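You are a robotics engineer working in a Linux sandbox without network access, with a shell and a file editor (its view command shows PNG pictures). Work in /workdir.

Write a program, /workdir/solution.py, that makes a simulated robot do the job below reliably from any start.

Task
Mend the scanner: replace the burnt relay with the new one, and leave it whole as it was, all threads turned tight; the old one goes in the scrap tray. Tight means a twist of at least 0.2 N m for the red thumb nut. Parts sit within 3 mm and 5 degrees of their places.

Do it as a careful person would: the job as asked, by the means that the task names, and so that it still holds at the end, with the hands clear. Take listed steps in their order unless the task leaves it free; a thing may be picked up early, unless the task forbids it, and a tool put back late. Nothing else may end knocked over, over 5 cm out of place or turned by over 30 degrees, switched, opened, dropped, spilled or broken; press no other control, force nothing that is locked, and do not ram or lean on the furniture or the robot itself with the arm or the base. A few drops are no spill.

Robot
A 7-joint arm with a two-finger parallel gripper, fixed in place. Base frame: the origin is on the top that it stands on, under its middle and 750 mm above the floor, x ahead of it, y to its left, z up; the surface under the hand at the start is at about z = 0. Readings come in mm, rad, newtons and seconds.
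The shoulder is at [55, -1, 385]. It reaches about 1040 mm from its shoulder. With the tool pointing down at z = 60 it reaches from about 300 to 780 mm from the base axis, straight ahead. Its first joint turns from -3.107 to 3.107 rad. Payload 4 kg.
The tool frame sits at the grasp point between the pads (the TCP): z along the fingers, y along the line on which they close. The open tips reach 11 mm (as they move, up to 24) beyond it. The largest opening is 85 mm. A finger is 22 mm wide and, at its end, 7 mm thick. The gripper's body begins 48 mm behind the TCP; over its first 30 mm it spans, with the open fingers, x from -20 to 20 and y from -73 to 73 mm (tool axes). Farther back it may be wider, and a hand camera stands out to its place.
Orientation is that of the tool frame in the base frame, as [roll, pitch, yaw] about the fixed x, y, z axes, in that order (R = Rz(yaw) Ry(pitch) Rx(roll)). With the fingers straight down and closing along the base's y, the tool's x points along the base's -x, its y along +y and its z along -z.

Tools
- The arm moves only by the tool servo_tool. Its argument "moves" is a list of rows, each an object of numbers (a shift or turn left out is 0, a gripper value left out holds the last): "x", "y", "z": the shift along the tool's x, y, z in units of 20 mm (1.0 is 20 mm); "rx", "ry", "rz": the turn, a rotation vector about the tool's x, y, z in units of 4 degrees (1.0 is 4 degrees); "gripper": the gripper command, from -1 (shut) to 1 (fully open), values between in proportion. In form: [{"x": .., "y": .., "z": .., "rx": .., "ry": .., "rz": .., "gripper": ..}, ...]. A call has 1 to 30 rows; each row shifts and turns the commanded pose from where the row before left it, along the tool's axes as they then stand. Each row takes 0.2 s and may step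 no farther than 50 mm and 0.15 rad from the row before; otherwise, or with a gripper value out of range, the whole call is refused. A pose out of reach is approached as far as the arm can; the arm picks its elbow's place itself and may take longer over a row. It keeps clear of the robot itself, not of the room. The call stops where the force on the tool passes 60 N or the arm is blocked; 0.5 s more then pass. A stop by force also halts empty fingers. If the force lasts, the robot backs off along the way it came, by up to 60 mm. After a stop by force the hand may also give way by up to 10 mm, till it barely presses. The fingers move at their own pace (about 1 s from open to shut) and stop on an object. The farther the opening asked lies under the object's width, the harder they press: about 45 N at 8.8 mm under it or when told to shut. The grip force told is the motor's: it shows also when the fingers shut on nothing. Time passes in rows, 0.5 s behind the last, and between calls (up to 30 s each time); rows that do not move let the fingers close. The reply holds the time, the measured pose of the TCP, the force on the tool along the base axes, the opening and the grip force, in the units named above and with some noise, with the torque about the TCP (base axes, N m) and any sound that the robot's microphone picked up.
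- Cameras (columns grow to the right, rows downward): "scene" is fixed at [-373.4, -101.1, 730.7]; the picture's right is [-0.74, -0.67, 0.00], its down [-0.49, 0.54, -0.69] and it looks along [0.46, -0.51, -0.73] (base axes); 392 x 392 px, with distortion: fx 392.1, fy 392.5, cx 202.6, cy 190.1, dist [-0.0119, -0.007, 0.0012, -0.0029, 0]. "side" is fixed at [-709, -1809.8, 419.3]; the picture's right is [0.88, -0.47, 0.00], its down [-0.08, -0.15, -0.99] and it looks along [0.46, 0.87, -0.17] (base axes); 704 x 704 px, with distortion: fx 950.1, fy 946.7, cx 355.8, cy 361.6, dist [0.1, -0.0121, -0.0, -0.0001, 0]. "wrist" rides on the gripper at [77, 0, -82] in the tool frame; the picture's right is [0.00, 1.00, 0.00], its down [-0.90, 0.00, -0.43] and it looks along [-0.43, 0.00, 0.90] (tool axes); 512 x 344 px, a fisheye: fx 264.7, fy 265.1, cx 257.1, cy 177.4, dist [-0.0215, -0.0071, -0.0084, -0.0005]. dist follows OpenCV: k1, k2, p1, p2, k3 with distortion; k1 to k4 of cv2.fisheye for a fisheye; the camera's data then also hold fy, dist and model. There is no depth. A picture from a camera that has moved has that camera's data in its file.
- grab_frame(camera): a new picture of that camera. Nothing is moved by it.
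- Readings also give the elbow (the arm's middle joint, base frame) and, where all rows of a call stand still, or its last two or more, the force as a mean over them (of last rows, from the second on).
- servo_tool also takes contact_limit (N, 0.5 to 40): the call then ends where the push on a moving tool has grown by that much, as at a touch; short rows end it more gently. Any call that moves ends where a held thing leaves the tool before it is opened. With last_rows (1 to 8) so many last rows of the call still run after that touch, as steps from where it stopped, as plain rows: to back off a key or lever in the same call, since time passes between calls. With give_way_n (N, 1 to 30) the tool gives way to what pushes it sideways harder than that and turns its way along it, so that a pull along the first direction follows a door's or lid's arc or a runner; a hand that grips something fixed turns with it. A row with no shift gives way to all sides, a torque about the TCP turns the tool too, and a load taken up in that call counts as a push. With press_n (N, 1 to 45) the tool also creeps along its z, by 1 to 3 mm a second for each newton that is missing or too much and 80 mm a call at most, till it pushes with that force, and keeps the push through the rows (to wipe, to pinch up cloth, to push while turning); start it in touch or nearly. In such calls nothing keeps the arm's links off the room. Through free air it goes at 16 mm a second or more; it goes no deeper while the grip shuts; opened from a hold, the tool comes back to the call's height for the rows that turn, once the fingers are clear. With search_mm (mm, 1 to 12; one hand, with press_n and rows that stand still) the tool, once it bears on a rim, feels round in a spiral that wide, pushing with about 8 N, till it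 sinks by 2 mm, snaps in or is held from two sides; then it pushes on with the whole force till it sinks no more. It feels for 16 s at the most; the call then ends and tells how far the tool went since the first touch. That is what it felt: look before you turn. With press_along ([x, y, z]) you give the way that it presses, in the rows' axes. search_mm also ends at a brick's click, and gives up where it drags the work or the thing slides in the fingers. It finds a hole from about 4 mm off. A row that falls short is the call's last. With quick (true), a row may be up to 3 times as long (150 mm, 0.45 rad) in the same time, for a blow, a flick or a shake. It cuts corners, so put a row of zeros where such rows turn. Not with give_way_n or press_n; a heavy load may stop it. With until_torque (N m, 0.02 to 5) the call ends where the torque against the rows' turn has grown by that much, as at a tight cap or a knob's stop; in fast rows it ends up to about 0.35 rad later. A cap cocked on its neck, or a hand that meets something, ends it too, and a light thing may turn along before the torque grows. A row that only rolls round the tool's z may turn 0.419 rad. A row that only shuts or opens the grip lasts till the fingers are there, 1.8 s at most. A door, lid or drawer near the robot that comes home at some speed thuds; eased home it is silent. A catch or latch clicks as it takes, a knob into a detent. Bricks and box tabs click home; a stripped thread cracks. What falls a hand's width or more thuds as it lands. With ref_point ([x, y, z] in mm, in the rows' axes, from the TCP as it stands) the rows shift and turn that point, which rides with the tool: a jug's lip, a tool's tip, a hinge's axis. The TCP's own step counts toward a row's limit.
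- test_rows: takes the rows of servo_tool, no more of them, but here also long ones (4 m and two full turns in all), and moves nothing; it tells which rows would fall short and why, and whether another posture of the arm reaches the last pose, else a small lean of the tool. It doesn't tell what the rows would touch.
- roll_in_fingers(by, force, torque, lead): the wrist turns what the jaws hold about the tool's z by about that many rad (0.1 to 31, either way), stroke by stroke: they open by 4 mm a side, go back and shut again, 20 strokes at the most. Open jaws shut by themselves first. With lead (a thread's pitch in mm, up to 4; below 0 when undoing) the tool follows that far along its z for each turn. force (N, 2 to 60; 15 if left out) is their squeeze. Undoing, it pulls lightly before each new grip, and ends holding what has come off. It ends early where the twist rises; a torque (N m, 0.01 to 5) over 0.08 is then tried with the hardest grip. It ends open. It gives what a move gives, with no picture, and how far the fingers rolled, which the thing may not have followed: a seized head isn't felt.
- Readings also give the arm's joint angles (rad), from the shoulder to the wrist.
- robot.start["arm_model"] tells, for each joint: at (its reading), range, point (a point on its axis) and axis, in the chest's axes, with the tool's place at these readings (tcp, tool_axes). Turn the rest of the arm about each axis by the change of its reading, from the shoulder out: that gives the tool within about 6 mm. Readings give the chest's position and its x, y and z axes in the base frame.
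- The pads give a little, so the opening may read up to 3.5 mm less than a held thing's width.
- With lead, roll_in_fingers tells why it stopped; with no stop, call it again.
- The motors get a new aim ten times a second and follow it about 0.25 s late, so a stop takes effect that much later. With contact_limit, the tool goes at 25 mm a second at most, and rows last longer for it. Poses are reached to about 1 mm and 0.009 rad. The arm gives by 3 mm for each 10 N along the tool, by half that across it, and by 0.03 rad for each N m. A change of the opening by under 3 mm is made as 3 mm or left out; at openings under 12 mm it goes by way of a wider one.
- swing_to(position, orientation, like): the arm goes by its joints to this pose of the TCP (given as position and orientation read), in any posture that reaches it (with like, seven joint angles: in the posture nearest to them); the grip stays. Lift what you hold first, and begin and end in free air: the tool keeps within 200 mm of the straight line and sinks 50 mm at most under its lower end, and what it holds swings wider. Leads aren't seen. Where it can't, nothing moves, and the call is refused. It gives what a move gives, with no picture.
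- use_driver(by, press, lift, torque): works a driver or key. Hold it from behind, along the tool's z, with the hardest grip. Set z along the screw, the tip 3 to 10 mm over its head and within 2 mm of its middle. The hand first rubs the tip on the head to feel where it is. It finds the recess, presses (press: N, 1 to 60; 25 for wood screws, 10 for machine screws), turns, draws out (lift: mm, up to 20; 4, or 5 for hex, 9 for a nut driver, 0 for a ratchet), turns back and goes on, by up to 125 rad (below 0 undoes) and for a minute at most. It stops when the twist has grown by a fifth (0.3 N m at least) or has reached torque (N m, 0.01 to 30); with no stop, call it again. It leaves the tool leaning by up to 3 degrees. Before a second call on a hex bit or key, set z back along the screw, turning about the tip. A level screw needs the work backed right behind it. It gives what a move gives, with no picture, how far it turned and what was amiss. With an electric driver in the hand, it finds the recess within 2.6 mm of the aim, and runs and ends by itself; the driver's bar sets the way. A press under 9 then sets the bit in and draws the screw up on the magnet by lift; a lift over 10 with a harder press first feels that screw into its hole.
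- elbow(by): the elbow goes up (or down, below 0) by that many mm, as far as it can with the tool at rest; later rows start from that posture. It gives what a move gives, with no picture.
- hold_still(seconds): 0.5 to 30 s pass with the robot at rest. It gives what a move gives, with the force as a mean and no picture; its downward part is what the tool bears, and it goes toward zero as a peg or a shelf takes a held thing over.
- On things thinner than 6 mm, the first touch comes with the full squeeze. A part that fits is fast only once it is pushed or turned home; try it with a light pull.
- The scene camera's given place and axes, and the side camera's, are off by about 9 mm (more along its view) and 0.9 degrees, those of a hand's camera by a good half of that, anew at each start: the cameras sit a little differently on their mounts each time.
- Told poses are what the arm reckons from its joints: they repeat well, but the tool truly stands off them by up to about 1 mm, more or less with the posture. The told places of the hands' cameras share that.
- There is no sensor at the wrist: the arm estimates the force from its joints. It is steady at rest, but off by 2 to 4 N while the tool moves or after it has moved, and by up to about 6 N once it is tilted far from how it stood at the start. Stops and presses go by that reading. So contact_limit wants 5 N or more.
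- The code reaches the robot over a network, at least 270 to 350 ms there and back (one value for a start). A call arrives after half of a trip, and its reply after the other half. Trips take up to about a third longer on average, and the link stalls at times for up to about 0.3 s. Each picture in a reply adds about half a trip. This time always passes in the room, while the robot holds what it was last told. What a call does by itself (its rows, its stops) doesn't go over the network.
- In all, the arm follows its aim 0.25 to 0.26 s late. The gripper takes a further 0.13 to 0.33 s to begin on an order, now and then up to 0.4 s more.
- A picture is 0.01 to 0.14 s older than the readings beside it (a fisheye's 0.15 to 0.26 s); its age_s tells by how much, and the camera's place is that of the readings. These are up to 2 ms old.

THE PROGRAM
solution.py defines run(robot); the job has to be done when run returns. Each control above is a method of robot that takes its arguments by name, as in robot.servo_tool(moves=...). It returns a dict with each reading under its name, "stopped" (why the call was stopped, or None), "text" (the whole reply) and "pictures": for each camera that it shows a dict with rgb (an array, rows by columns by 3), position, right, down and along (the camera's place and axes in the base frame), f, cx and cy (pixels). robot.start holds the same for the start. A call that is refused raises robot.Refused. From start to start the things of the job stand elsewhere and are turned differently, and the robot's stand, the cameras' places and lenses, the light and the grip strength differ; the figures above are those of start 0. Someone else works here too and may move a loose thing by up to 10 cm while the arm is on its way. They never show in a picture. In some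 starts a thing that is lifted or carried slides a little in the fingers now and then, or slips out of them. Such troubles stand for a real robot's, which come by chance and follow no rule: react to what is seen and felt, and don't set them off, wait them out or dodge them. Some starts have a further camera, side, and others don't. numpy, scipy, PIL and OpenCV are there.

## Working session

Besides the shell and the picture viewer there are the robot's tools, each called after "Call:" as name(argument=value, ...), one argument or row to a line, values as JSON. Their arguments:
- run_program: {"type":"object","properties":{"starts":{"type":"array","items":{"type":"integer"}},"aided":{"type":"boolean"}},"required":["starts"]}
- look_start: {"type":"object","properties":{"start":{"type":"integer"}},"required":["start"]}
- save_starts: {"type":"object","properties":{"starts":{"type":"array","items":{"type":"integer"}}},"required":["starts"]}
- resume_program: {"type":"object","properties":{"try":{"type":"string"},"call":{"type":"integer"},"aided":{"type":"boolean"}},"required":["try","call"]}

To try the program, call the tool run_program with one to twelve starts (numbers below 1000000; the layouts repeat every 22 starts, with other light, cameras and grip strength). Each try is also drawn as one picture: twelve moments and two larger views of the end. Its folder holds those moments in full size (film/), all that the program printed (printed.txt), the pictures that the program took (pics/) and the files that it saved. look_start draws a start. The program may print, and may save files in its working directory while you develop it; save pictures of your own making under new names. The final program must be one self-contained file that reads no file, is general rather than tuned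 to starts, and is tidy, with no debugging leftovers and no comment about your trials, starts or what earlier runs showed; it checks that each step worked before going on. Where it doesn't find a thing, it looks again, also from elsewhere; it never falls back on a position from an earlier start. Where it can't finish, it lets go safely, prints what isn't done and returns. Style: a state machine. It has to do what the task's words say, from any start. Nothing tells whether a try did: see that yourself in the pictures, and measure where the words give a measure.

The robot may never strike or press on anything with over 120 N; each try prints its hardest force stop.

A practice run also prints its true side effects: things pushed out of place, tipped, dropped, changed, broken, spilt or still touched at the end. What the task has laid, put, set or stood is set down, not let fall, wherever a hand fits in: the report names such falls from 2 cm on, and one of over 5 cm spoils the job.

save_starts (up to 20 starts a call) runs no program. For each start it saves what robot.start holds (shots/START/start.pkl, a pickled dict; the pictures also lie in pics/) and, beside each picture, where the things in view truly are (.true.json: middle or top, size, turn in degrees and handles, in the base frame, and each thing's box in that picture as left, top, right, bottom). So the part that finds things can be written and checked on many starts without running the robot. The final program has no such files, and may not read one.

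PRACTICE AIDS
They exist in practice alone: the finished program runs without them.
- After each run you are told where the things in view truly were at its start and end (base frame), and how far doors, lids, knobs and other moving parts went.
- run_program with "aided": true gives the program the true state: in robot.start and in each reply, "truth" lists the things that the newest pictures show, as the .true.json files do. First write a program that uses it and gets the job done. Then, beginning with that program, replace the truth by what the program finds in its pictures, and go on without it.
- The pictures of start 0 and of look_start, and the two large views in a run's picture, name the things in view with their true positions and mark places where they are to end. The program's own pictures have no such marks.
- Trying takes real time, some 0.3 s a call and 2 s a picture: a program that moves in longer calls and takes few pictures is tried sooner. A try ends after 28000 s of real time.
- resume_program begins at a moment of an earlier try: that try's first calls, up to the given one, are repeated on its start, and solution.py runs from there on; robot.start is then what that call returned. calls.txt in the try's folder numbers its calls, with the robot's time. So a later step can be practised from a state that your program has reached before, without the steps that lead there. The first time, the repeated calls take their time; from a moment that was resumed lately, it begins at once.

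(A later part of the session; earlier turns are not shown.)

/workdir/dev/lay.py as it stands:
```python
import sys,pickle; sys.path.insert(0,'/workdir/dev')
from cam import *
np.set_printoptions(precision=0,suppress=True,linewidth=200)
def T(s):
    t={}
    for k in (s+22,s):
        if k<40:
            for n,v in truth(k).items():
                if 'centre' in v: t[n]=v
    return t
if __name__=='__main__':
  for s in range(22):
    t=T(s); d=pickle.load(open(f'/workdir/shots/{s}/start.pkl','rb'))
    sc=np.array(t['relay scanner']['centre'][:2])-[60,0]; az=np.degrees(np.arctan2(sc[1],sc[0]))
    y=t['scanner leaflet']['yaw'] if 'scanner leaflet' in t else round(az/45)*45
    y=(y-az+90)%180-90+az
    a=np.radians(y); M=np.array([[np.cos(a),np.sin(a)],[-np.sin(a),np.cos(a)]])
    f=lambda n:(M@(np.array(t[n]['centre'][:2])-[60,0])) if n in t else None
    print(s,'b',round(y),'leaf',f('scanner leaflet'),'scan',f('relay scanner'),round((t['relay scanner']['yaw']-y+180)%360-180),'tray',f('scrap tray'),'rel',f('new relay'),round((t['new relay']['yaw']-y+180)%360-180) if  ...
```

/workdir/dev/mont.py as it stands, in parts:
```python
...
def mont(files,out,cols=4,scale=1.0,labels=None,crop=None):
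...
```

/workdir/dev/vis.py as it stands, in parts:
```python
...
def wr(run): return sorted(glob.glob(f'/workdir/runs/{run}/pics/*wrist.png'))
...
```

```bash
cd /workdir; python dev/lay.py; cat shots/0/pics/000_wrist.true.json 2>/dev/null | head -80; ls shots/0 shots/0/pics; cat dev/cam.py dev/mont.py
```

```text
0 b -90 leaf [521. 242.] scan [340. -51.] -56 tray [563.  -5.] rel [735. -13.] 140 90 hand [448.  99.] 328.6
1 b 90 leaf [563. 241.] scan [316. -10.] -61 tray [546.  58.] rel [ 758. -168.] 119 90 hand [450. 158.] 337.2
2 b 45 leaf [442. 176.] scan [445. -28.] -11 tray [717.  -3.] rel [ 532. -234.] 31 90 hand [ 384. -108.] 393.3
3 b 0 leaf [380. 128.] scan [ 279. -141.] 9 tray [549. -68.] rel [ 567. -268.] -34 101 hand [ 420. -139.] 359.8
4 b 47 leaf [453. 201.] scan [ 336. -108.] 54 tray [652.   5.] rel [493.  21.] -97 90 hand [473. 222.] 302.3
5 b 0 leaf None scan [302. -96.] -5 tray None rel [497. -61.] -109 90 hand [ 330. -328.] 342.6
6 b 46 leaf [415. 159.] scan [367. -99.] 54 tray [583. -42.] rel [ 643. -237.] -154 90 hand [ 435. -133.] 343.6
7 b 46 leaf [444. 159.] scan [ 288. -132.] -60 tray [491. -45.] rel [ 635. -164.] -152 90 hand [ 504. -150.] 331.2
8 b -1 leaf [307. 168.] scan [ 343. -137.] -21 tray [573. -19.] rel [424.   4.] -1 90 hand [342. 223.] 336.6
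9 b 43 leaf [392. 374.] scan [412. 119.] -53 tray None rel [630.  18.] -99 101 hand [418.  20.] 361.6
10 b 50 leaf [416. 118.] scan [ 243. -162.] 19 tray [654. -98.] rel [ 506. -171.] -108 90 hand [424.  11.] 364.4
11 b 0 leaf None scan [429. 167.] 61 tray None rel [505. 467.] -19 90 hand [ 462. -150.] 302.3
12 b 45 leaf [462. 172.] scan [ 356. -148.] 27 tray None rel [499.  16.] 20 90 hand [304. 188.] 315.6
13 b 1 leaf [422. 105.] scan [ 388. -144.] -30 tray [675. -97.] rel [ 562. -117.] 79 90 hand [ 422. -250.] 359.1
14 b 43 leaf [334. 270.] scan [405.  38.] 3 tray None rel [590. -29.] -43 90 hand [ 339. -232.] 357.6
15 b 91 leaf [483.  39.] scan [ 293. -205.] 41 tray [ 507. -152.] rel [ 627. -272.] -35 90 hand [ 392. -299.] 288.8
16 b 90 leaf [485. 194.] scan [362. -92.] 3 tray None rel [ 701. -104.] -160 96 hand [ 292. -245.] 396.5
17 b -90 leaf [488. 264.] scan [379. -29.] -14 tray [663.  40.] rel [440.  96.] -34 90 hand [457. -16.] 348.7
18 b 45 leaf None scan [378.   8.] -10 tray None rel [605.   1.] -176 90 hand [ 334. -297.] 343.0
19 b -2 leaf [462. 125.] scan [355. -98.] -6 tray None rel [ 520. -257.] 47 90 hand [277. 165.] 384.9
20 b 1 leaf [372. 219.] scan [372. -24.] 29 tray None rel [737.   9.] -154 90 hand [246. 221.] 352.2
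21 b 0 leaf None scan [391.  57.] 21 tray None rel [639.  -5.] -47 90 hand [ 445. -201.] 337.7
{"time_s": 0.0, "things": [{"name": "relay scanner", "centre": [9.0, -340.0, 54.0], "size": [236.0, 126.0, 107.0], "yaw": -146.0, "tilt": 0, "foot_top_z": [0.0, 107.0], "box": [252, -51, 394, 110]}, {"name": "orange hold-down bar", "centre": [9.0, -340.0, 63.0], "size": [200.0, 22.0, 16.0], "yaw": -146.0, "tilt": 0, "foot_top_z": [55.0, 71.0]}, {"name": "driver board", "centre": [9.0, -340.0, 81.0], "size": [200.0, 54.0, 20.0], "yaw": -146.0, "tilt": 0, "foot_top_z": [71.0, 91.0], "box": [283, -37, 367, 89]}, {"name": "shield plate", "centre": [9.0, -340.0, 101.0], "size": [200.0, 56.0, 20.0], "yaw": -146.0, "tilt": 0, "foot_top_z": [91.0, 111.0], "box": [282, -60, 406, 95]}, {"name": "blue relay", "centre": [54.0, -310.0, 39.0], "size": [16.0, 28.0, 31.0], "yaw": -146.0, "tilt": 0, "foot_top_z": [23.0, 54.0]}, {"name": "blue relay", "centre": [24.0, -330.0, 39.0], "size": [16.0, 28.0, 31.0], "yaw": -146.0, "tilt": 0, "foot_top_z": [23.0, 54.0]}, {"name": "new relay", "centre": [47.0, -735.0, 8.0], "size": [16.0, 28.0, 31.0], "yaw": 50.0, "tilt": 90, "foot_top_z": [0.0, 16.0], "box": [80, 46, 105, 74]}, {"name": "blue relay", "centre": [-36.0, -370.0, 39.0], "size": [16.0, 28.0, 31.0], "yaw": -146.0, "tilt": 0, "foot_top_z": [23.0, 54.0]}, {"name": "red thumb nut", "centre": [82.0, -292.0, 103.0], "size": [25.0, 25.0, 16.0], "yaw": -146.0, "tilt": 0, "foot_top_z": [95.0, 111.0], "box": [374, 61, 399, 87]}, {"name": "red thumb nut", "centre": [-64.0, -389.0, 103.0], "size": [25.0, 25.0, 16.0], "yaw": -146.0, "tilt": 0, "foot_top_z": [95.0, 111.0], "box": [297, -56, 325, -34]}, {"name": "burnt relay", "centre": [-6.0, -350.0, 39.0], "size": [16.0, 28.0, 31.0], "yaw": -146.0, "tilt":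 0, "foot_top_z": [23.0, 54.0]}, {"name": "scrap tray", "top": [55.0, -563.0, 4.0], "size": [104.0, 94.0], "yaw": 145.0}, {"name": "scanner leaflet", "centre": [302.0, -521.0, 133.0], "size": [420.0, 193.0, 265.0], "yaw": -90.0, "tilt": 0, "foot_top_z": [0.0, 265.0], "box": [43, 144, 390, 334]}, {"name": "scrap tray", "centre": [55.0, -563.0, 15.0], "size": [110.0, 100.0, 30.0], "yaw": 145.0, "tilt": 0, "foot_top_z": [0.0, 30.0], "box": [134, 1, 231, 100]}]}shots/0:
pics
start.pkl

shots/0/pics:
000_scene.json
000_scene.png
000_scene.true.json
000_side.json
000_side.png
000_side.true.json
000_wrist.json
000_wrist.png
000_wrist.true.json
import numpy as np, cv2, json, pickle, glob
def project(pic,P):
    P=np.asarray(P,float); sh=P.shape[:-1]
    M=np.stack([pic['right'],pic['down'],pic['along']]); q=(P.reshape(-1,3)-pic['position'])@M.T
    d=np.asarray(pic['dist'],float)
    if pic['model']=='fisheye':
        r=np.hypot(q[:,0],q[:,1])+1e-9; t=np.arctan2(r,q[:,2]); t2=t*t
        k=t*(1+t2*(d[0]+t2*(d[1]+t2*(d[2]+t2*d[3]))))/r; x=q[:,0]*k;y=q[:,1]*k
        bad=t>1.3
    else:
        a=q[:,0]/q[:,2];b=q[:,1]/q[:,2];r2=a*a+b*b;k=1+r2*(d[0]+r2*(d[1]+r2*d[4]))
        x=a*k+2*d[2]*a*b+d[3]*(r2+2*a*a);y=b*k+d[2]*(r2+2*b*b)+2*d[3]*a*b
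        bad=(q[:,2]<=0)|(r2>1.5)
    uv=np.stack([x*pic['f']+pic['cx'],y*pic['fy']+pic['cy']],1); uv[bad]=-1000
    return uv.reshape(*sh,2)
def load(path):
    p=json.load(open(path+'.json'))
    for k in ('position','right','down','along','dist'): p[k]=np.array(p[k],float)
    p['rgb']=cv2.imread(path+'.png')[:,:,::-1].copy(); return p
def ortho(pic,c,yaw,w,h,res,z=0):
    a=np.radians(yaw); ex=np.array([np.cos(a),np.sin(a),0]); ey=np.array([-np.sin(a),np.cos(a),0])
    xs=np.arange(-w/2,w/2,res); ys=np.arange(h/2,-h/2,-res)
    P=np.array([c[0],c[1],z])+xs[None,:,None]*ex+ys[:,None,None]*ey
    uv=project(pic,P).astype(np.float32)
    return cv2.remap(pic['rgb'],uv[...,0],uv[...,1],cv2.INTER_CUBIC)
def truth(s):
    th={}
    for f in glob.glob(f'/workdir/shots/{s}/pics/*.true.json'):
        for t in json.load(open(f))['things']:
            if 'centre' in t or t['name'] not in th: th[t['name']]=t
    return th
import sys,cv2,numpy as np
def mont(files,out,cols=4,scale=1.0,labels=None,crop=None):
    ims=[]
    for i,f in enumerate(files):
        im=cv2.imread(f) if isinstance(f,str) else f.copy()
        if crop: im=im[crop[1]:crop[3],crop[0]:crop[2]]
        im=cv2.resize(im,None,fx=scale,fy=scale,interpolation=cv2.INTER_CUBIC if scale>1 else cv2.INTER_AREA)
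        if labels: cv2.putText(im,str(labels[i]),(4,16),0,0.55,(0,0,0),3);cv2.putText(im,str(labels[i]),(4,16),0,0.55,(0,255,255),1)
        ims.append(im)
    h=max(i.shape[0] for i in ims);w=max(i.shape[1] for i in ims)
    rows=(len(ims)+cols-1)//cols
    M=np.zeros((rows*h,cols*w,3),np.uint8)
    for k,im in enumerate(ims):
        M[k//cols*h:k//cols*h+im.shape[0],k%cols*w:k%cols*w+im.shape[1]]=im
    cv2.imwrite(out,M)
if __name__=='__main__':
    out,cols,scale=sys.argv[1],int(sys.argv[2]),float(sys.argv[3]);fs=sys.argv[4:]
    mont(fs,out,cols,scale,[f.split('/')[-1][:-4] for f in fs])
```

View /workdir/start0/pics/000_scene.png

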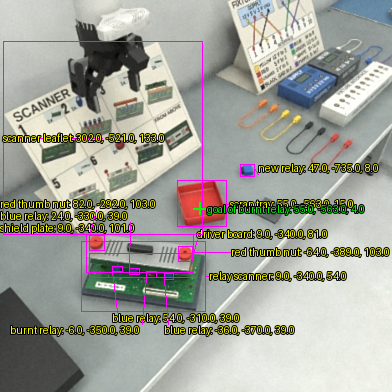

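View /workdir/start0/pics/000_wrist.png

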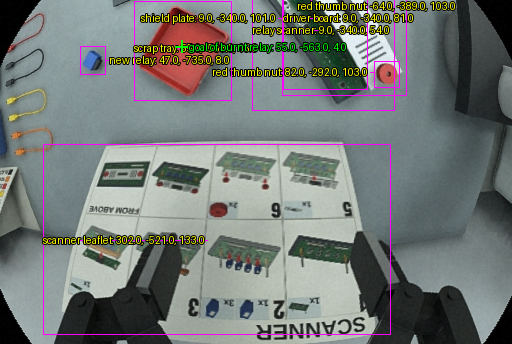

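View /workdir/start0/pics/000_side.png

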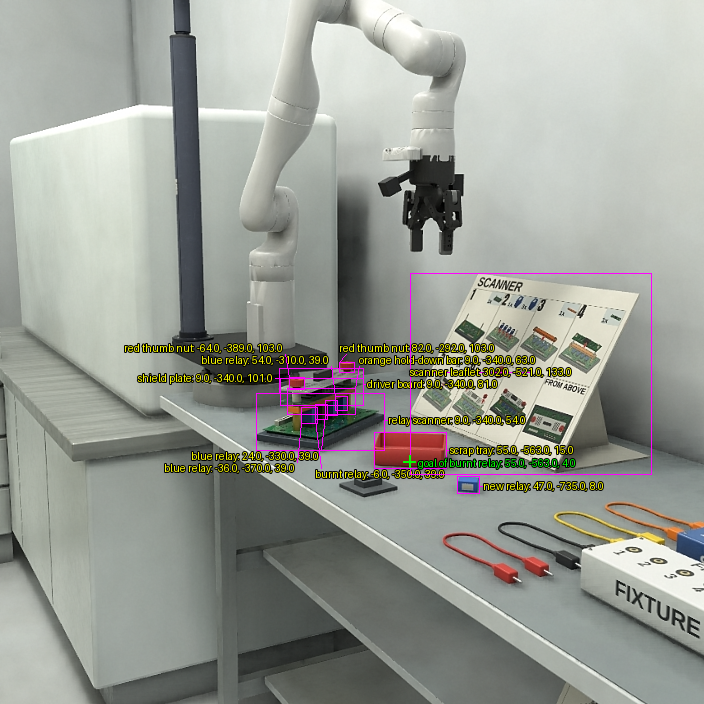

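```bash
cd /workdir; for i in 3 4 5 6 7 8 9; do echo "#### e$i"; cat dev/e$i.py; done
```

```text
#### e3
def run(robot):
    a=Arm(robot)
    sc=a.thing('relay scanner')[0]; c=np.array([395.4,294.8,0]); yaw=33.6
    u=hv(yaw)
    n=c-88*u
    a.go(n+Z*330,down(yaw+270))
    a.go(n+Z*140,grip=40); a.pic()
    a.fine(n+Z*120); a.pic()
    a.go(n+Z*117,step=15,contact_limit=8); a.pic()
    a.grip(22); a.pic()
    a.roll(by=-6.28,force=30,torque=1.0,lead=-1.0); a.pic()
    a.roll(by=-6.28,force=30,lead=-1.0); a.pic()
    a.roll(by=-6.28,force=30,lead=-1.0); a.pic()
#### e4
def run(robot):
    a=Arm(robot)
    c=np.array([395.4,294.8,0]); yaw=33.6
    n=c-88*hv(yaw)
    az=np.degrees(np.arctan2(n[1],n[0]-60))
    z=122.5
    a.go(n+Z*z,down(az-168),grip=33); print(a.last['joint angles'])
    for k in range(14):
        R=a.cR
        a.upd(robot.servo_tool(moves=[{'gripper':20/42.5-1}]+[{'rz':-6,'z':-2/20/14}]*14)); a.cp=a.cp+Z*2; a.cR=R@Rot.from_rotvec([0,0,-np.radians(336)]).as_matrix(); a.show('stroke'); print(a.last['joint angles'],a.last['elbow'])
        z0=a.p[2]
        a.go(a.cp+Z*4)
        if a.p[2]>z0+2.0: 
            print('free?'); a.pic(); break
        a.upd(robot.servo_tool(moves=[{'z':5.07/20},{'gripper':33/42.5-1}]+[{'rz':6}]*14)); a.cR=R; a.cp=a.cp-Z*5.07; a.show('back')
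    a.go(a.cp+Z*20,step=5,contact_limit=8); a.pic()
#### e5
def B(x,y,z=0): return np.array([60,0,z])+hv(45)*x+hv(135)*y
def run(robot):
    a=Arm(robot)
    c=np.array([395.4,294.8,0]); yaw=33.6; u=hv(yaw); v=hv(yaw+90)
    def put(p,z,op):
        a.go(p+Z*160); a.go(p+Z*(z+6)); a.go(p+Z*(z-4),step=5,contact_limit=6); a.grip(op); a.go(p+Z*160)
    a.go(a.cp+Z*20,down(yaw+270)); a.pic(tag='nut in hand')
    put(B(240,-150),24.4,40)
    n=c+88*u; az=np.degrees(np.arctan2(n[1],n[0]-60))
    a.go(n+Z*160,down(az-168),grip=38)
    a.go(n+Z*120)
    for k in range(7):
        R=a.cR
        rows=[{'gripper':18/42.5-1}]+[{'rz':-6,'z':-0.93/20/14}]*14
        if k<6: rows+=[{'gripper':38/42.5-1}]+[{'rz':6}]*14
        else: a.cR=R@Rot.from_rotvec([0,0,-np.radians(336)]).as_matrix()
        a.upd(robot.servo_tool(moves=rows)); a.cp=a.cp+Z*.93; a.show('stroke')
    a.go(a.cp+Z*5); a.go(a.cp+Z*30,step=5,contact_limit=8)
    a.go(a.cp+Z*20,down(yaw+270)); a.pic(tag='nut in hand')
    put(B(240,-220),24.4,40)
    a.go(c-88*u+Z*135-v*20,down(yaw+270),grip=85); a.pic(tag='post')
    a.go(c-11*u+Z*135,down(yaw+180)); a.pic(tag='post top')
    a.go(c+Z*135,down(yaw),grip=30); 
    a.fine(c+Z*121); a.grip(0); a.pic(tag='shield held')
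    a.go(c+Z*160,step=8,contact_limit=15); a.pic(tag='shield up')
    a.go(B(380,-140,160),down(45)); a.pic('side')
    put(B(380,-140),30,30)
    a.go(c+Z*150,down(yaw),grip=85); a.pic(tag='driver')
    a.go(c+Z*130-v*30,down(yaw+270)); a.pic(tag='driver')
    a.go(c+Z*100-v*90,down(yaw+270,-25)); a.pic(tag='driver')
    a.go(c+Z*160-v*90,down(yaw+270))
#### e6
def B(x,y,z=0): return np.array([60,0,z])+hv(45)*x+hv(135)*y
def run(robot):
    a=Arm(robot)
    c=np.array([395.6,294.8,0]); yaw=33.6; u=hv(yaw); v=hv(yaw+90)
    def put(p,z,op,R=None):
        a.go(p+Z*170,R); a.go(p+Z*(z+6)); a.go(p+Z*(z-4),step=5,contact_limit=6); a.grip(op); a.go(p+Z*150,grip=None)
    a.go(c+Z*140,down(yaw),grip=36); a.go(c+Z*101); a.grip(0); a.pic(tag='driver held')
    a.go(c+Z*150,step=8,contact_limit=15); a.pic(tag='driver up')
    put(B(390,-215),30,36,down(45))
    a.go(c+Z*140,down(yaw),grip=85); a.pic(tag='bar')
    a.go(c+Z*130-v*30,down(yaw+270)); a.pic(tag='bar')
    a.go(c+Z*140,down(yaw),grip=38); a.go(c+Z*81); a.grip(0); a.pic(tag='bar held')
    a.go(c+Z*145,step=8,contact_limit=15); a.pic(tag='bar up')
    put(B(400,-275),26,38,down(45))
    a.go(c+Z*140,down(yaw),grip=85); a.pic(tag='relays')
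    r=c+18*u
    a.go(r+Z*130,down(yaw+180),grip=42); a.go(r+Z*60); a.pic(tag='relay'); a.grip(0); a.pic(tag='relay held')
    for k in range(7): a.go(a.cp+Z*2)
    a.go(r+Z*140); a.pic(tag='relay up')
    t=np.array([569,505,0]); put(t,34,42,down(60))
    a.go(r+Z*140,down(yaw+180),grip=85); a.go(r+Z*90); a.pic(tag='socket')
    a.go(r+Z*130); a.go(r+Z*130+v*60,down(yaw+270)); a.go(r+Z*100+v*40); a.pic(tag='socket'); a.go(r+Z*170+v*40)
    a.go(B(420,-200,200),down(45)); a.pic(tag='parts')
#### e7
def B(x,y,z=0): return np.array([60,0,z])+hv(45)*x+hv(135)*y
def run(robot):
    a=Arm(robot)
    c=np.array([395.6,295.2,0]); yaw=33.6; u=hv(yaw); v=hv(yaw+90)
    n=np.array([602,211,0.]); h=76; d=hv(h)
    body=n-3.5*d
    a.go(body+Z*120,down(h),grip=50); a.pic(tag='lying')
    g=body-13*d+Z*22.7; R=down(h,60)
    a.go(g-R[:,2]*20+Z*50,R); a.pic(tag='tilted'); a.pic('side'); a.go(g+Z*10); a.fine(g,n=1,step=5); a.grip(0); a.pic(tag='held')
    a.go(g+Z*80); a.pic(tag='up')
    s=B(520,-170); 
    R2=down(h+60,-30)
    print(robot.test_rows(moves=a.rows(s+Z*100,R2))['text'])
    print(robot.test_rows(moves=a.rows(s+Z*100,down(20,-70)))['text'])
    h2=-80
    R2=down(h2,-30); s=B(530,-200)
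    a.go(s+Z*130,down(h2,0)); a.go(s+Z*100,R2); a.pic(tag='upright'); a.go(s+Z*40); a.go(s+Z*28,step=4,contact_limit=5); a.pic('side'); a.grip(45); a.pic(tag='released')
    a.go(a.cp-R2[:,2]*50); a.pic(tag='standing')
    r=s-hv(h2)*14.7
    print(a.thing('new relay'),r)
    a.go(r+Z*100,down(h2)); a.pic(tag='standing top'); r=np.array(a.thing('new relay')[0]['centre'])*[1,1,0]
    a.fine(r+Z*37,n=1); a.grip(0); a.pic(tag='regripped')
    k=c+18*u
    a.go(r+Z*140); a.go(k+Z*140,down(yaw+180)); a.fine(k+Z*73); a.pic(tag='over socket')
    for j in range(10): a.go(a.cp-Z*2)
    a.grip(42); a.go(k+Z*140); a.pic(tag='inserted'); print(a.thing('new relay'))
#### e8
def B(x,y,z=0): return np.array([60,0,z])+hv(45)*x+hv(135)*y
def run(robot):
    a=Arm(robot)
    c=np.array([395.6,295.2,0]); yaw=33.6; u=hv(yaw); v=hv(yaw+90)
    k=c+18*u
    def search(f,mm,n=3):
        r=a.upd(robot.servo_tool(moves=[{}]*n,press_n=f,search_mm=mm)); a.show('search'); print([l for l in r['text'].split('\n') if not l.startswith(SKIP)],[k for k in r if k not in SKIP]); a.sync()
    a.go(a.cp-Z*10,contact_limit=5,step=3)
    search(25,4)
    a.pic()
    if a.p[2]>62: return
    a.grip(42); a.go(k+Z*140); a.pic(tag='inserted'); print(a.thing('new relay'))
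    for name,p,z,op,seat in (('bar',np.array([537.5,88.6,0]),26.4,38,81),('driver',np.array([488.2,123.4,0]),29.7,36,100.4),('shield',np.array([427.9,169.8,0]),34.9,30,120.2)):
        a.go(a.cp*[1,1,0]+Z*160); a.go(p+Z*140,down(45),grip=op); a.go(p+Z*z); a.grip(0); a.pic(tag=name)
        a.go(p+Z*150); a.go(c+Z*150,down(yaw)); a.fine(c+Z*(107+z+3),n=2); a.pic()
        a.go(c+Z*(seat-3),contact_limit=6,step=5)
        if a.p[2]>seat+3: search(8,4); a.go(a.p*[1,1,0]+Z*(seat-3),contact_limit=6,step=5)
        a.pic()
        if a.p[2]>seat+3: return
        a.grip(op)
    a.go(c+Z*160)
#### e9
def run(robot):
    a=Arm(robot)
    c=np.array([395.6,295.2,0]); yaw=33.6; u=hv(yaw); v=hv(yaw+90)
    def search(f,mm,n=3):
        r=a.upd(robot.servo_tool(moves=[{}]*n,press_n=f,search_mm=mm)); a.show('search'); a.sync()
    a.grip(30); a.go(c+Z*160)
    for i,(p,n) in enumerate(((np.array([336.7,63.8,0]),c-88*u),(np.array([383.4,13.5,0]),c+88*u))):
        az=np.degrees(np.arctan2(n[1],n[0]-60))
        a.go(a.cp*[1,1,0]+Z*160); a.go(p+Z*160,down(az+100),grip=42); a.fine(p+Z*26,n=1); a.grip(18); a.pic()
        a.go(p+Z*160); a.go(n+Z*160,down(az+150)); a.fine(n+Z*136,n=2); a.pic()
        a.go(n+Z*120,contact_limit=5,step=3); a.pic()
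        if a.p[2]>131: search(6,3); a.pic()
        if i==0:
          for k in range(9):
            R=a.cR; done=False
            for j in range(3):
                a.upd(robot.servo_tool(moves=[{'rz':6,'z':1/15/20}]*4,until_torque=0.3)); a.cR=a.cR@Rot.from_rotvec([0,0,np.radians(96)]).as_matrix(); a.cp=a.cp-Z*4/15; a.show('cw')
                if a.last['stopped']: done=True; break
            if done: break
            a.upd(robot.servo_tool(moves=[{'gripper':38/42.5-1}]+[{'rz':-6}]*12+[{'gripper':18/42.5-1}])); a.cR=R; a.show('back')
          a.sync(); a.pic()
          for j in range(6): a.go(a.cp,Rot.from_rotvec(-Z*0.01).as_matrix()@a.cR)
          a.grip(40)
        else:
          a.roll(by=6.28,force=20,torque=0.35,lead=1.0); a.pic(); print(a.last['text'])
          for k in range(5):
            a.go(a.cp,down(az+150),grip=38)
            a.upd(robot.servo_tool(moves=[{'gripper':18/42.5-1}]+[{'rz':6,'z':1/15/20}]*13+[{'gripper':38/42.5-1}],until_torque=0.3));a.show('cw'); a.sync()
          a.roll(by=12,force=20,torque=0.35,lead=1.0); a.pic(); print(a.last['text'])
    a.go(a.cp+Z*50); a.pic()
```

```bash
cd /workdir; python - <<'E'
exec(open('dev/vis.py').read())
fs=[];lb=[]
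for s in (0,4,5,6,9,15):
    w=wr(f'013_start{s}'); fs+=w[1:3]; lb+=[f'{s}A',f'{s}B']
mont(fs,'/tmp/a.png',cols=4,labels=lb)
E
```

```text
(no output)
```

View /tmp/a.png

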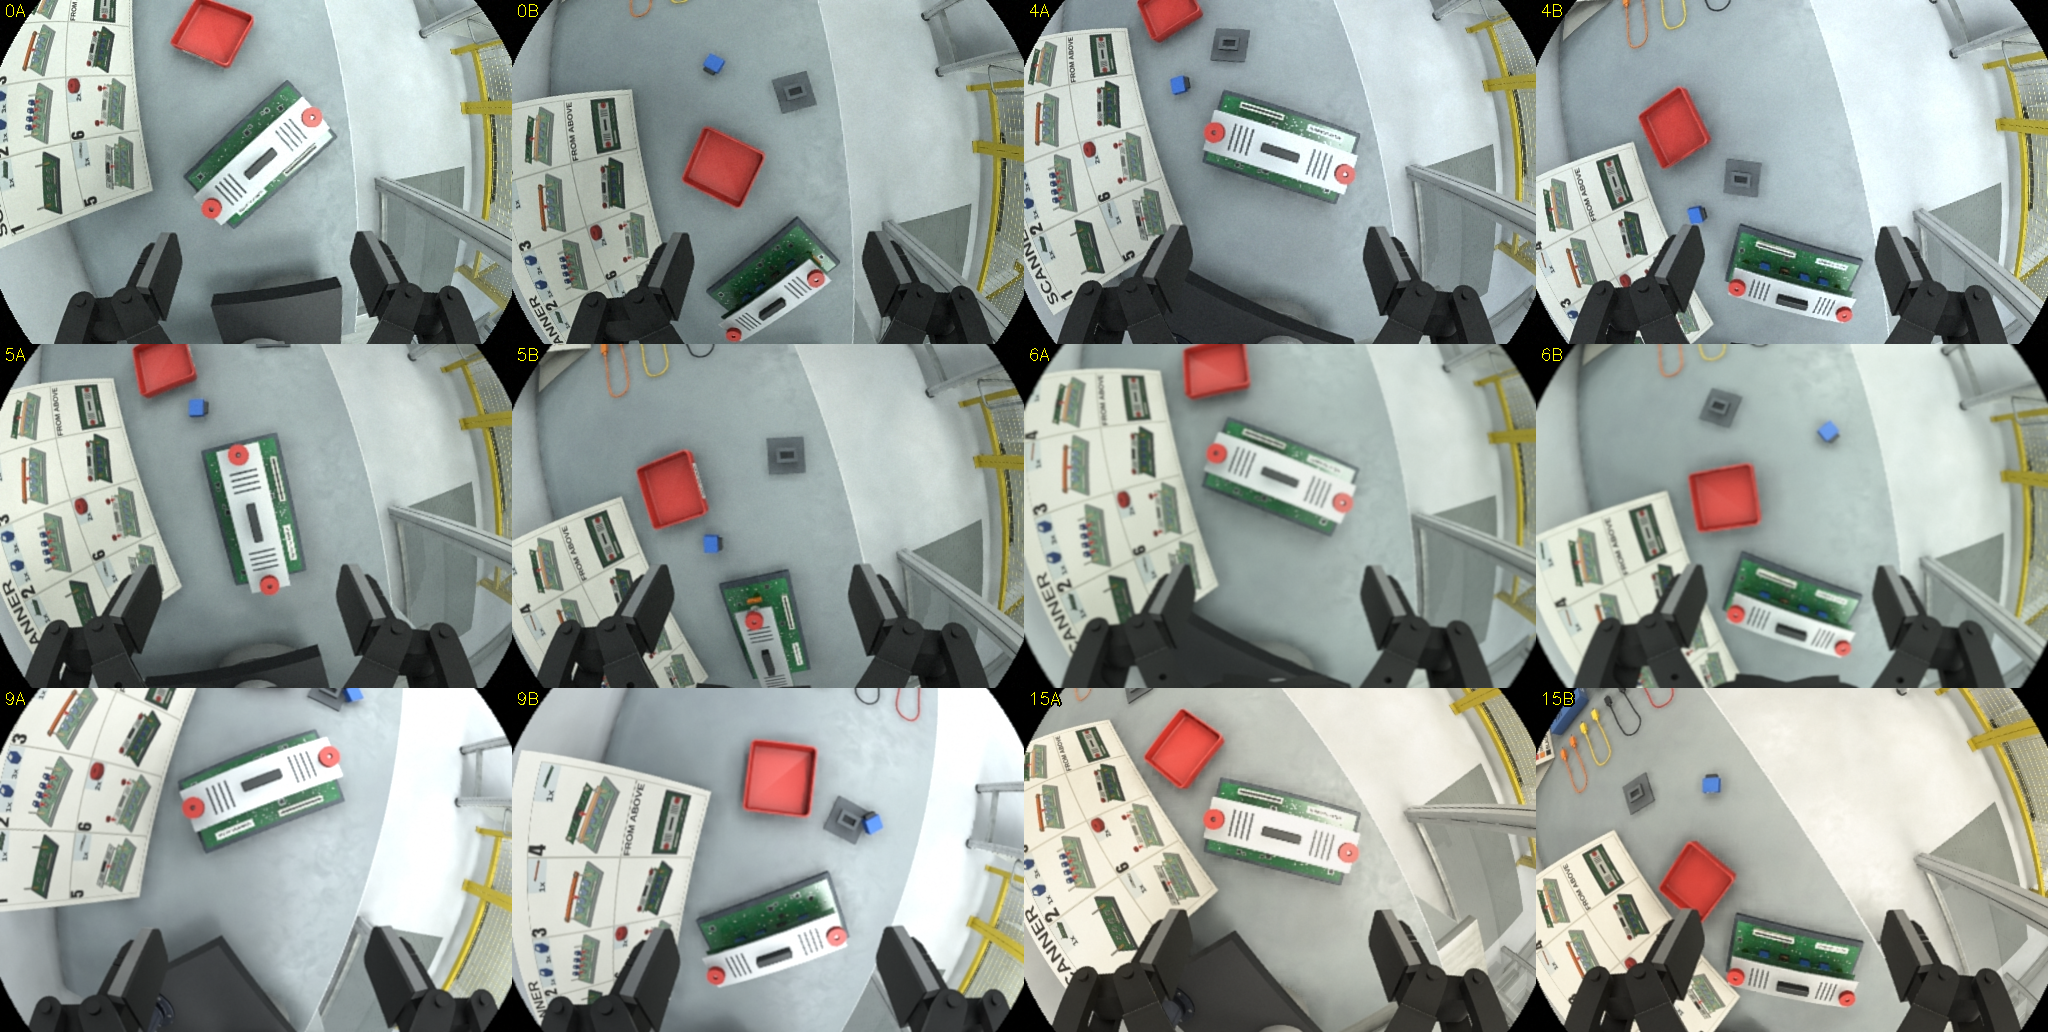

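```bash
cd /workdir; python - <<'E'
exec(open('dev/vis.py').read())
fs=[];lb=[]
for s in range(22):
    fs.append(f'shots/{s}/pics/000_scene.png'); lb.append(s)
mont(fs,'/tmp/b.png',cols=6,labels=lb,scale=0.85)
E
```

```text
(no output)
```

View /tmp/b.png

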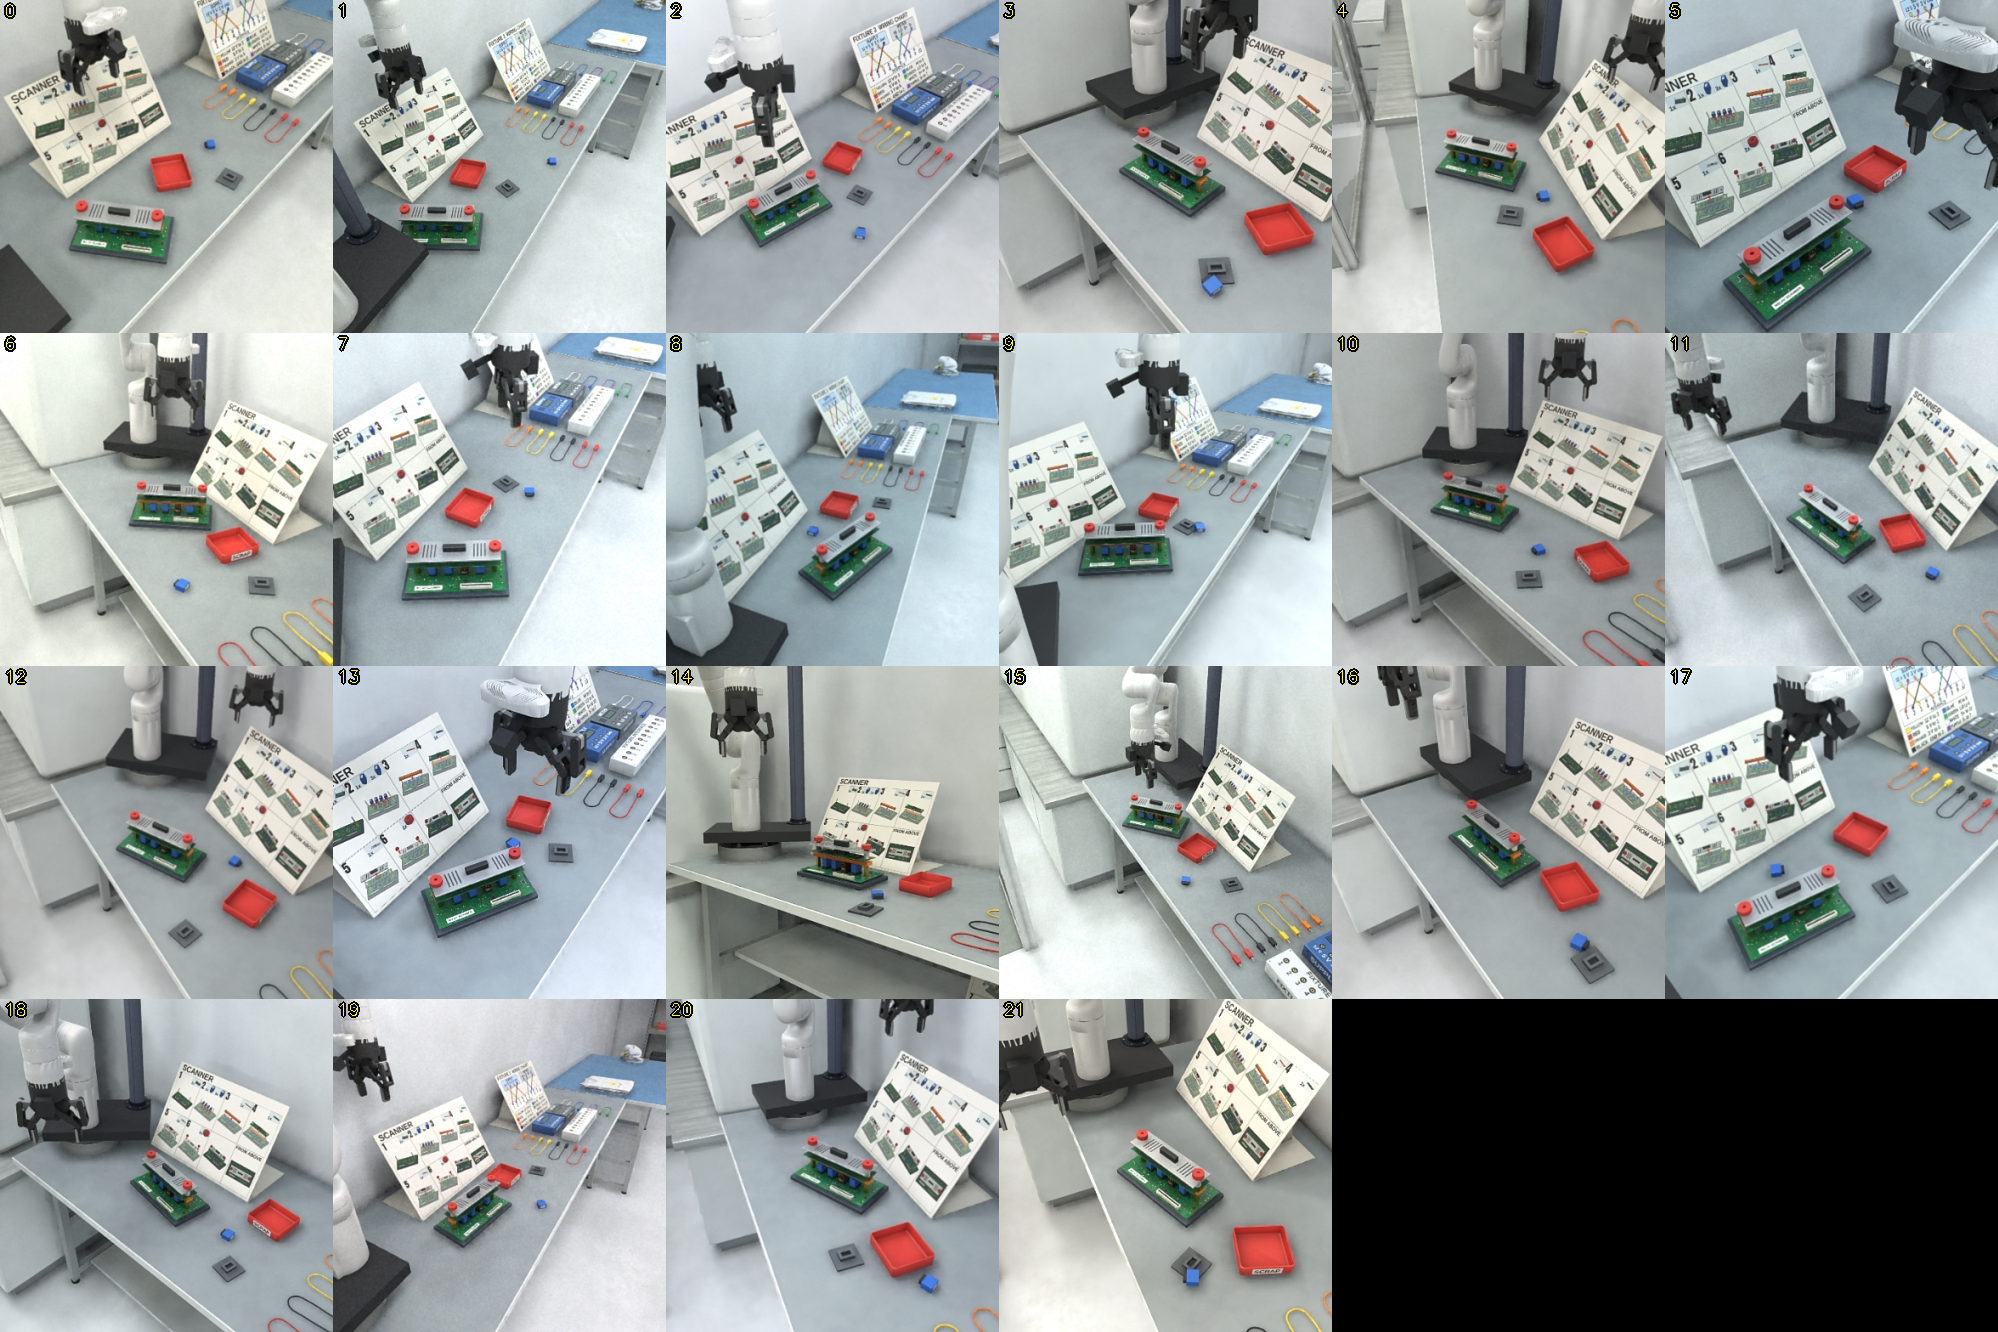

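```bash
cd /workdir; ls /tmp/*.py; cat /tmp/t2.py; cat dev/dims.py; for f in /tmp/t3.py /tmp/t4.py; do echo "## $f"; cat $f; done
```

```text
/tmp/o.py
/tmp/p.py
/tmp/t.py
/tmp/t2.py
/tmp/t3.py
/tmp/t4.py
exec(open('/workdir/dev/dims.py').read())
import glob
def F(n,op=85,m=np.zeros(6),runs=('008','009','010','011','005','004')):
    for r in runs:
        f=f'/workdir/runs/{r}_start2/pics/{n:03d}_wrist.png'
        if os.path.exists(f): return lv(f,op,m)
sh=Shape(4.3)
sh.block(rectangle(200,56),91,95).mark(rectangle(200,56),95,LIGHT).block(rectangle(49,11.6),95,110.5,DARK).mark(rectangle(220,110),22.6,GREEN).block(rectangle(200,54),71,74)
for s in (-1,1):
    for k in range(4): sh.mark(rectangle(2.8,35.7,s*(42+k*8)),95.6,DARK)
V=[F(53,26),F(78,26),F(85),F(89),F(96,12),lv('shots/2/pics/000_wrist')]
P=flat(395.6,295,33.6)
m,P,q=fit_mount(V,sh,P); print(m,vec(P),q)
np.save('/tmp/m2.npy',m); np.save('/tmp/P2.npy',P)
def orth(v,P,z,x0,x1,y0,y1,res):
    xs=np.arange(x0,x1,res); ys=np.arange(y1,y0,-res)
    G=apply(P,np.stack(np.broadcast_arrays(xs[None],ys[:,None],z),-1)); im=np.clip(v.colours(v.project(G)),0,255)[:,:,::-1]; im=(255*(im/255)**.7).astype(np.uint8).copy()
    for x in range(-120,121,10): cv2.line(im,(int((x-x0)/res),0),(int((x-x0)/res),10 if x%50 else 25),(255,0,255),1)
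    for y in range(-60,61,10): cv2.line(im,(0,int((y1-y)/res)),(10 if y%50 else 25,int((y1-y)/res)),(255,0,255),1)
    return im
if __name__=='__main__':
  ims=[orth(F(108,85,m),P,74,-110,110,-35,35,.27),orth(F(120,22,m),P,91,-110,110,-35,35,.27),orth(F(130,85,m),P,65,-110,110,-35,35,.27),orth(F(138,22,m),P,65+64,-110,110,-35,35,.27),
     orth(F(146,85,m),P,54,-110,110,-35,35,.27),orth(F(175,85,m),P,30,-110,110,-35,35,.27),orth(F(175,85,m),P,54,-110,110,-35,35,.27),orth(F(170,85,m),P,30,-110,110,-35,35,.27),orth(F(89,85,m),P,107,-110,110,-35,35,.27),orth(F(146,85,m),P,107,-110,110,-35,35,.27)]
  mont(ims,'/tmp/a.png',2)
exec(open('/workdir/dev/vis.py').read())
from scipy.spatial import cKDTree
def fitdims(make,dims,groups,iters=4,reach=2.5):
    """groups: dicts with views, place, play(6), mountplay(6); dims: name->(value,play)"""
    names=list(dims); d0=np.array([dims[n][0] for n in names],float); dp=np.array([dims[n][1] for n in names],float); d=d0.copy()
    for g in groups: g['v']=np.concatenate([np.zeros(6),g['views'][0].mount,[0]]); g['v0']=g['v'].copy()
    for it in range(iters):
        shapes=[make(dict(zip(names,d+e))) for e in np.vstack([0*d,0.01*np.eye(len(d))])]
        S=np.diag(dp**-2.); rhs=(d-d0)/dp**2; st=[]
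        for g in groups:
            v=g['v']; pl=np.array([*g['play'],*g['mountplay'],0.3]); fr=np.flatnonzero(pl); key=g.get('key')
            sh=[s[key] if key else s for s in shapes]; tree=cKDTree(sh[0].edges[:,0])
            for w in g['views']: w.mount=v[6:12]
            B=[Borders(w,sh[0],nudged(g['place'],v),reach) for w in g['views']]; idx=[tree.query(b.points)[1] for b in B]
            def miss(v,s):
                for b,i in zip(B,idx): b.points=s.edges[i,0]
                return np.concatenate([b.misses(nudged(g['place'],v),v[6:12]) for b in B])+v[12]
            r=miss(v,sh[0]); J=np.stack([(miss(v+.01*np.eye(13)[i],sh[0])-r)/.01 for i in fr],1); K=np.stack([(miss(v,s)-r)/.01 for s in sh[1:]],1)
            w=np.concatenate([b.strength for b in B])/(1+(r/.7)**2)**2/.36
            A=J.T@(J*w[:,None])+np.diag(pl[fr]**-2.); C=J.T@(K*w[:,None]); a=J.T@(w*r)+(v-g['v0'])[fr]/pl[fr]**2
            S=S+K.T@(K*w[:,None])-C.T@np.linalg.solve(A,C); rhs=rhs+K.T@(w*r)-C.T@np.linalg.solve(A,a); st.append((A,C,a,fr)); g['rms']=np.sqrt((w*r*r).sum()/w.sum())
        dd=-np.linalg.solve(S,rhs); d+=dd
        for g,(A,C,a,fr) in zip(groups,st): g['v'][fr]-=np.linalg.solve(A,a+C@dd)
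    print({n:(round(float(x),2),round(float(s),2)) for n,x,s in zip(names,d,np.sqrt(np.diag(np.linalg.inv(S))))})
    return dict(zip(names,d))
## /tmp/t3.py
__name__='x'
exec(open('/tmp/t2.py').read())
def relay(d,plug=True):
    s=Shape(2.3).block(rectangle(d['rx'],d['ry']),d['rz0'],d['rz1'],BLUE).mark(rectangle(d['lx'],d['ly']),d['lz'],WHITE_ON_BLUE)
    return s.block(rectangle(d['px'],d['py']),d['pz0'],7,DARK if plug else None)
def make(d):
    base=Shape(4.3).mark(rectangle(220,110),22.6,GREEN)
    for x in (-88,88): base.block(circle(13,x,0,6),23,55).block(circle(6,x,0,8),55,107)
    def rel(s,xs):
        for x in xs: s.add(relay(d,False),flat(x,0,0,d['rz'])); s.block(rectangle(17,27,x),22,30)
        return s
    op=rel(Shape().add(base),(-54,-18,54)).block(rectangle(16,28,18),23,54)
    em=rel(Shape().add(base),(-54,-18,54)).add(Shape(2.3).block(rectangle(d['sx'],d['sy'],18),22.6,d['sz'],-GREEN).mark(rectangle(d['ix'],d['iy'],18),d['sz'],GREEN))
    bar=Shape(4.3).block(rectangle(d['bl'],d['bw']),0,d['bz'],ORANGE)
    for x in (-88,88): bar.block(circle(d['cd'],x),d['bz'],d['cz'],WHITE_ON_ORANGE).mark(circle(d['ch'],x,0,12),d['cz'],DARK)
    dr=Shape(4.3).block(rectangle(d['dl'],d['dw']),0,d['dz'],GREEN).block(rectangle(d['kx'],d['ky']),d['dz'],d['kz'],-GREEN)
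    for s in (-1,1):
        dr.block(circle(d['ed'],s*88),d['dz'],d['ez'],LIGHT).mark(circle(d['eh'],s*88,0,12),d['ez'],DARK)
        for x in (d['c1'],d['c2']): dr.block(rectangle(d['cx'],d['cy'],s*x),d['dz'],d['chz'],-GREEN)
    shd=Shape(4.3).block(rectangle(200,56),0,d['shz']).mark(rectangle(200,56),d['shz'],LIGHT).block(rectangle(49,11.6),4,19.5,DARK)
    for s in (-1,1):
        shd.mark(circle(d['hh'],s*88,0,12),d['shz'],DARK)
        for k in range(4): shd.mark(rectangle(2.8,35.7,s*(42+k*8)),d['shz']+.6,DARK)
    nut=Shape(2.3).block(circle(d['nd']),d['n0'],d['n1'],RED).mark(circle(d['nh'],0,0,10),d['n1'],-RED)
    tr=Shape(4.3).block(rectangle(d['tl'],d['tw']),d['t0'],d['t1'],RED)
    return dict(op=op,em=em,bar=bar,dr=dr,rel=relay(d),nut=nut,shd=shd,tr=tr)
dims=dict(rx=(16,1),ry=(28,1),rz0=(7,1),rz1=(31,.05),lx=(10,1),ly=(17,1),lz=(31.3,.5),px=(10,1),py=(20,1),pz0=(0,.5),rz=(23,1),sx=(17,1),sy=(27,1),sz=(30,1),ix=(11,1),iy=(21,1),
 bl=(200,1),bw=(22,1),bz=(10,1),cd=(15,1),cz=(16,1),ch=(8,1),dl=(200,1),dw=(54,1),dz=(3,1),kx=(40,1),ky=(21,1),kz=(19,2),ed=(15,1),ez=(20,1),eh=(8,1),c1=(37,1),c2=(59,1),cx=(8,1),cy=(20,1),chz=(6,1),shz=(4,1),hh=(8,1),nd=(25.6,1),n0=(5.5,2),n1=(16.5,.1),nh=(6,1),tl=(110,1),tw=(100,1),t0=(0,1),t1=(30,1))
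S=make({k:v[0] for k,v in dims.items()})
G=[]
def grp(key,vs,place,play=(9,9,0,0,0,9)):
    V=[F(n,o,m) for n,o in vs]; Q,q=fit(V,S[key],place,play,reaches=(9,6,4,3,2,2)); print(key,vs,vec(Q),round(q,2))
    G.append(dict(key=key,views=V,place=Q,play=play,mountplay=[0]*6)); return Q
grp('op',[(146,85),(149,42)],P); grp('em',[(170,85),(175,85),(178,85)],P)
grp('bar',[(130,85),(132,85),(136,22)],shifted(P,UP*55)); grp('bar',[(233,22),(178,85),(180,85),(182,50)],flat(537.5,88.6,45))
grp('dr',[(108,85),(110,85),(120,22)],shifted(P,UP*71)); grp('dr',[(249,22),(178,85),(180,85),(208,45),(212,28)],flat(488.2,123.4,45))
grp('shd',[(110,85),(113,85),(178,85),(180,85)],flat(427.9,169.8,45))
ly=lambda x,y,h:flat(x,y,h,8)@pose((0,0,0),turn([0,-np.pi/2,0]))@flat(0,0,0,-15.5)
grp('rel',[(182,50),(185,50),(180,85)],ly(602,211,76))
s=np.array([60,0,0])+unit(45)*530+unit(135)*-200-unit(-80)*14.7
grp('rel',[(204,45),(206,45),(208,45)],flat(s[0],s[1],-80))
for n in (49,53,78):
    v=F(n,26,m); grp('nut',[(n,26)],v.tool@pose((0,0,25),np.diag([1,-1,-1.])),(3,3,3,0,0,0))
grp('tr',[(78,26),(110,85)],flat(569,505,cam.truth(24).get('scrap tray',{}).get('yaw',50) if 0 else 52))
d=fitdims(make,dims,G)
S=make(d); ims=[]
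for g in G:
    print(g['key'],g['v'][[0,1,2,5,12]],round(g['rms'],2))
    ims.append(draw(g['views'][0],[(S[g['key']],nudged(g['place'],g['v']))],k=2 if g['key'] not in ('nut','rel') else 4))
mont(ims,'/tmp/a.png',5)
## /tmp/t4.py
exec(open('/workdir/dev/dims.py').read())
exec(open('/workdir/dev/lay.py').read().split("if __name__")[0].replace('from cam import *','from cam import truth'))
def closed():
  sh=Shape(4.3)
  for x in (-88,88): sh.block(circle(25.6,x),100.8,111.6,RED)
  sh.block(rectangle(200,56),91,95).mark(rectangle(200,56),95,LIGHT).block(rectangle(49,11.5),95,110.5,DARK).block(rectangle(220,110),21,22).mark(rectangle(220,110),22.6,GREEN).block(rectangle(200,54),71,73)
  for s in (-1,1):
    for k in range(4): sh.mark(rectangle(2.8,35.7,s*(42+k*8)),95.6,DARK)
  return sh
CAL={}
for s in (0,1,3,4,5,6,8,9,11,15,16,21):
  seen=json.load(open(f'runs/013_start{s}/seen.json')); sc=seen['relay scanner']; P=flat(*sc['centre'][:2],sc['yaw'])
  V=[lv(f) for f in wr(f'013_start{s}')]
  m,P2,q=fit_mount(V[3:7],closed(),P)
  for v in V: v.mount=m
  m,P2,q=fit_mount(V[1:7],closed(),P2); CAL[s]=(m,P2,seen)
pickle.dump(CAL,open('/workdir/dev/cal13.pkl','wb'))
CREAM=np.array([1.0,0.3,-1.0])
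def make(d):
  b=closed().block(rectangle(d['bl'],d['bw']),d['b0'],d['b1'],DARK)
  h=Shape(4.3).block(rectangle(d['hl'],d['hw']),0,d['hz'],DARK).block(rectangle(d['sx'],d['sy']),d['hz'],d['sz']).mark(rectangle(d['ix'],d['iy']),d['sz'],DARK)
  l=Shape().add(Shape(20.3).mark(rectangle(d['ll'],d['lw'],0,d['lw']/2),0,CREAM),pose((0,d['ly'],d['lz']),turn([np.radians(d['la']),0,0])))
  t=Shape(4.3).block(rectangle(d['tl'],d['tw']),d['t0'],d['t1'],RED)
  return dict(b=b,h=h,l=l,t=t)
dims=dict(bl=(236,1),bw=(126,1),b0=(4,4),b1=(17,4),hl=(60,1),hw=(60,1),hz=(5,2),sx=(20,1),sy=(30,1),sz=(15,1),ix=(11,2),iy=(21,2),ll=(420,3),lw=(305,20),ly=(-96.5,3),lz=(2,3),la=(60,5),tl=(110,1),tw=(100,1),t0=(1,2),t1=(29,2))
S=make({k:v[0] for k,v in dims.items()}); G=[]
for s,(m,P,seen) in CAL.items():
  V=[lv(f,85,m) for f in wr(f'013_start{s}')]
  G.append(dict(key='b',views=V[1:7],place=P,play=[1,1,0,0,0,1],mountplay=[0]*6))
  for key,name,vs in (('h','relay holder',[2,7,8,9]),('l','scanner leaflet',[0,1,2,3,4,5,6,9]),('t','scrap tray',[2,9])):
    if name in seen:
      t=seen[name]; G.append(dict(key=key,views=[V[i] for i in vs],place=flat(*t['centre'][:2],t['yaw']),play=[1,1,0,0,0,1],mountplay=[0]*6))
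fitdims(make,dims,[g for g in G if g['key']=='l'],reach=14,iters=3)
d=fitdims(make,dims,G,iters=5,reach=5); S=make(d)
ims=[draw(g['views'][1],[(S[g['key']],nudged(g['place'],g['v']))],k=1 if g['key'] in 'lb' else 3) for g in G[:12]]
mont(ims,'/tmp/a.png',4)
```

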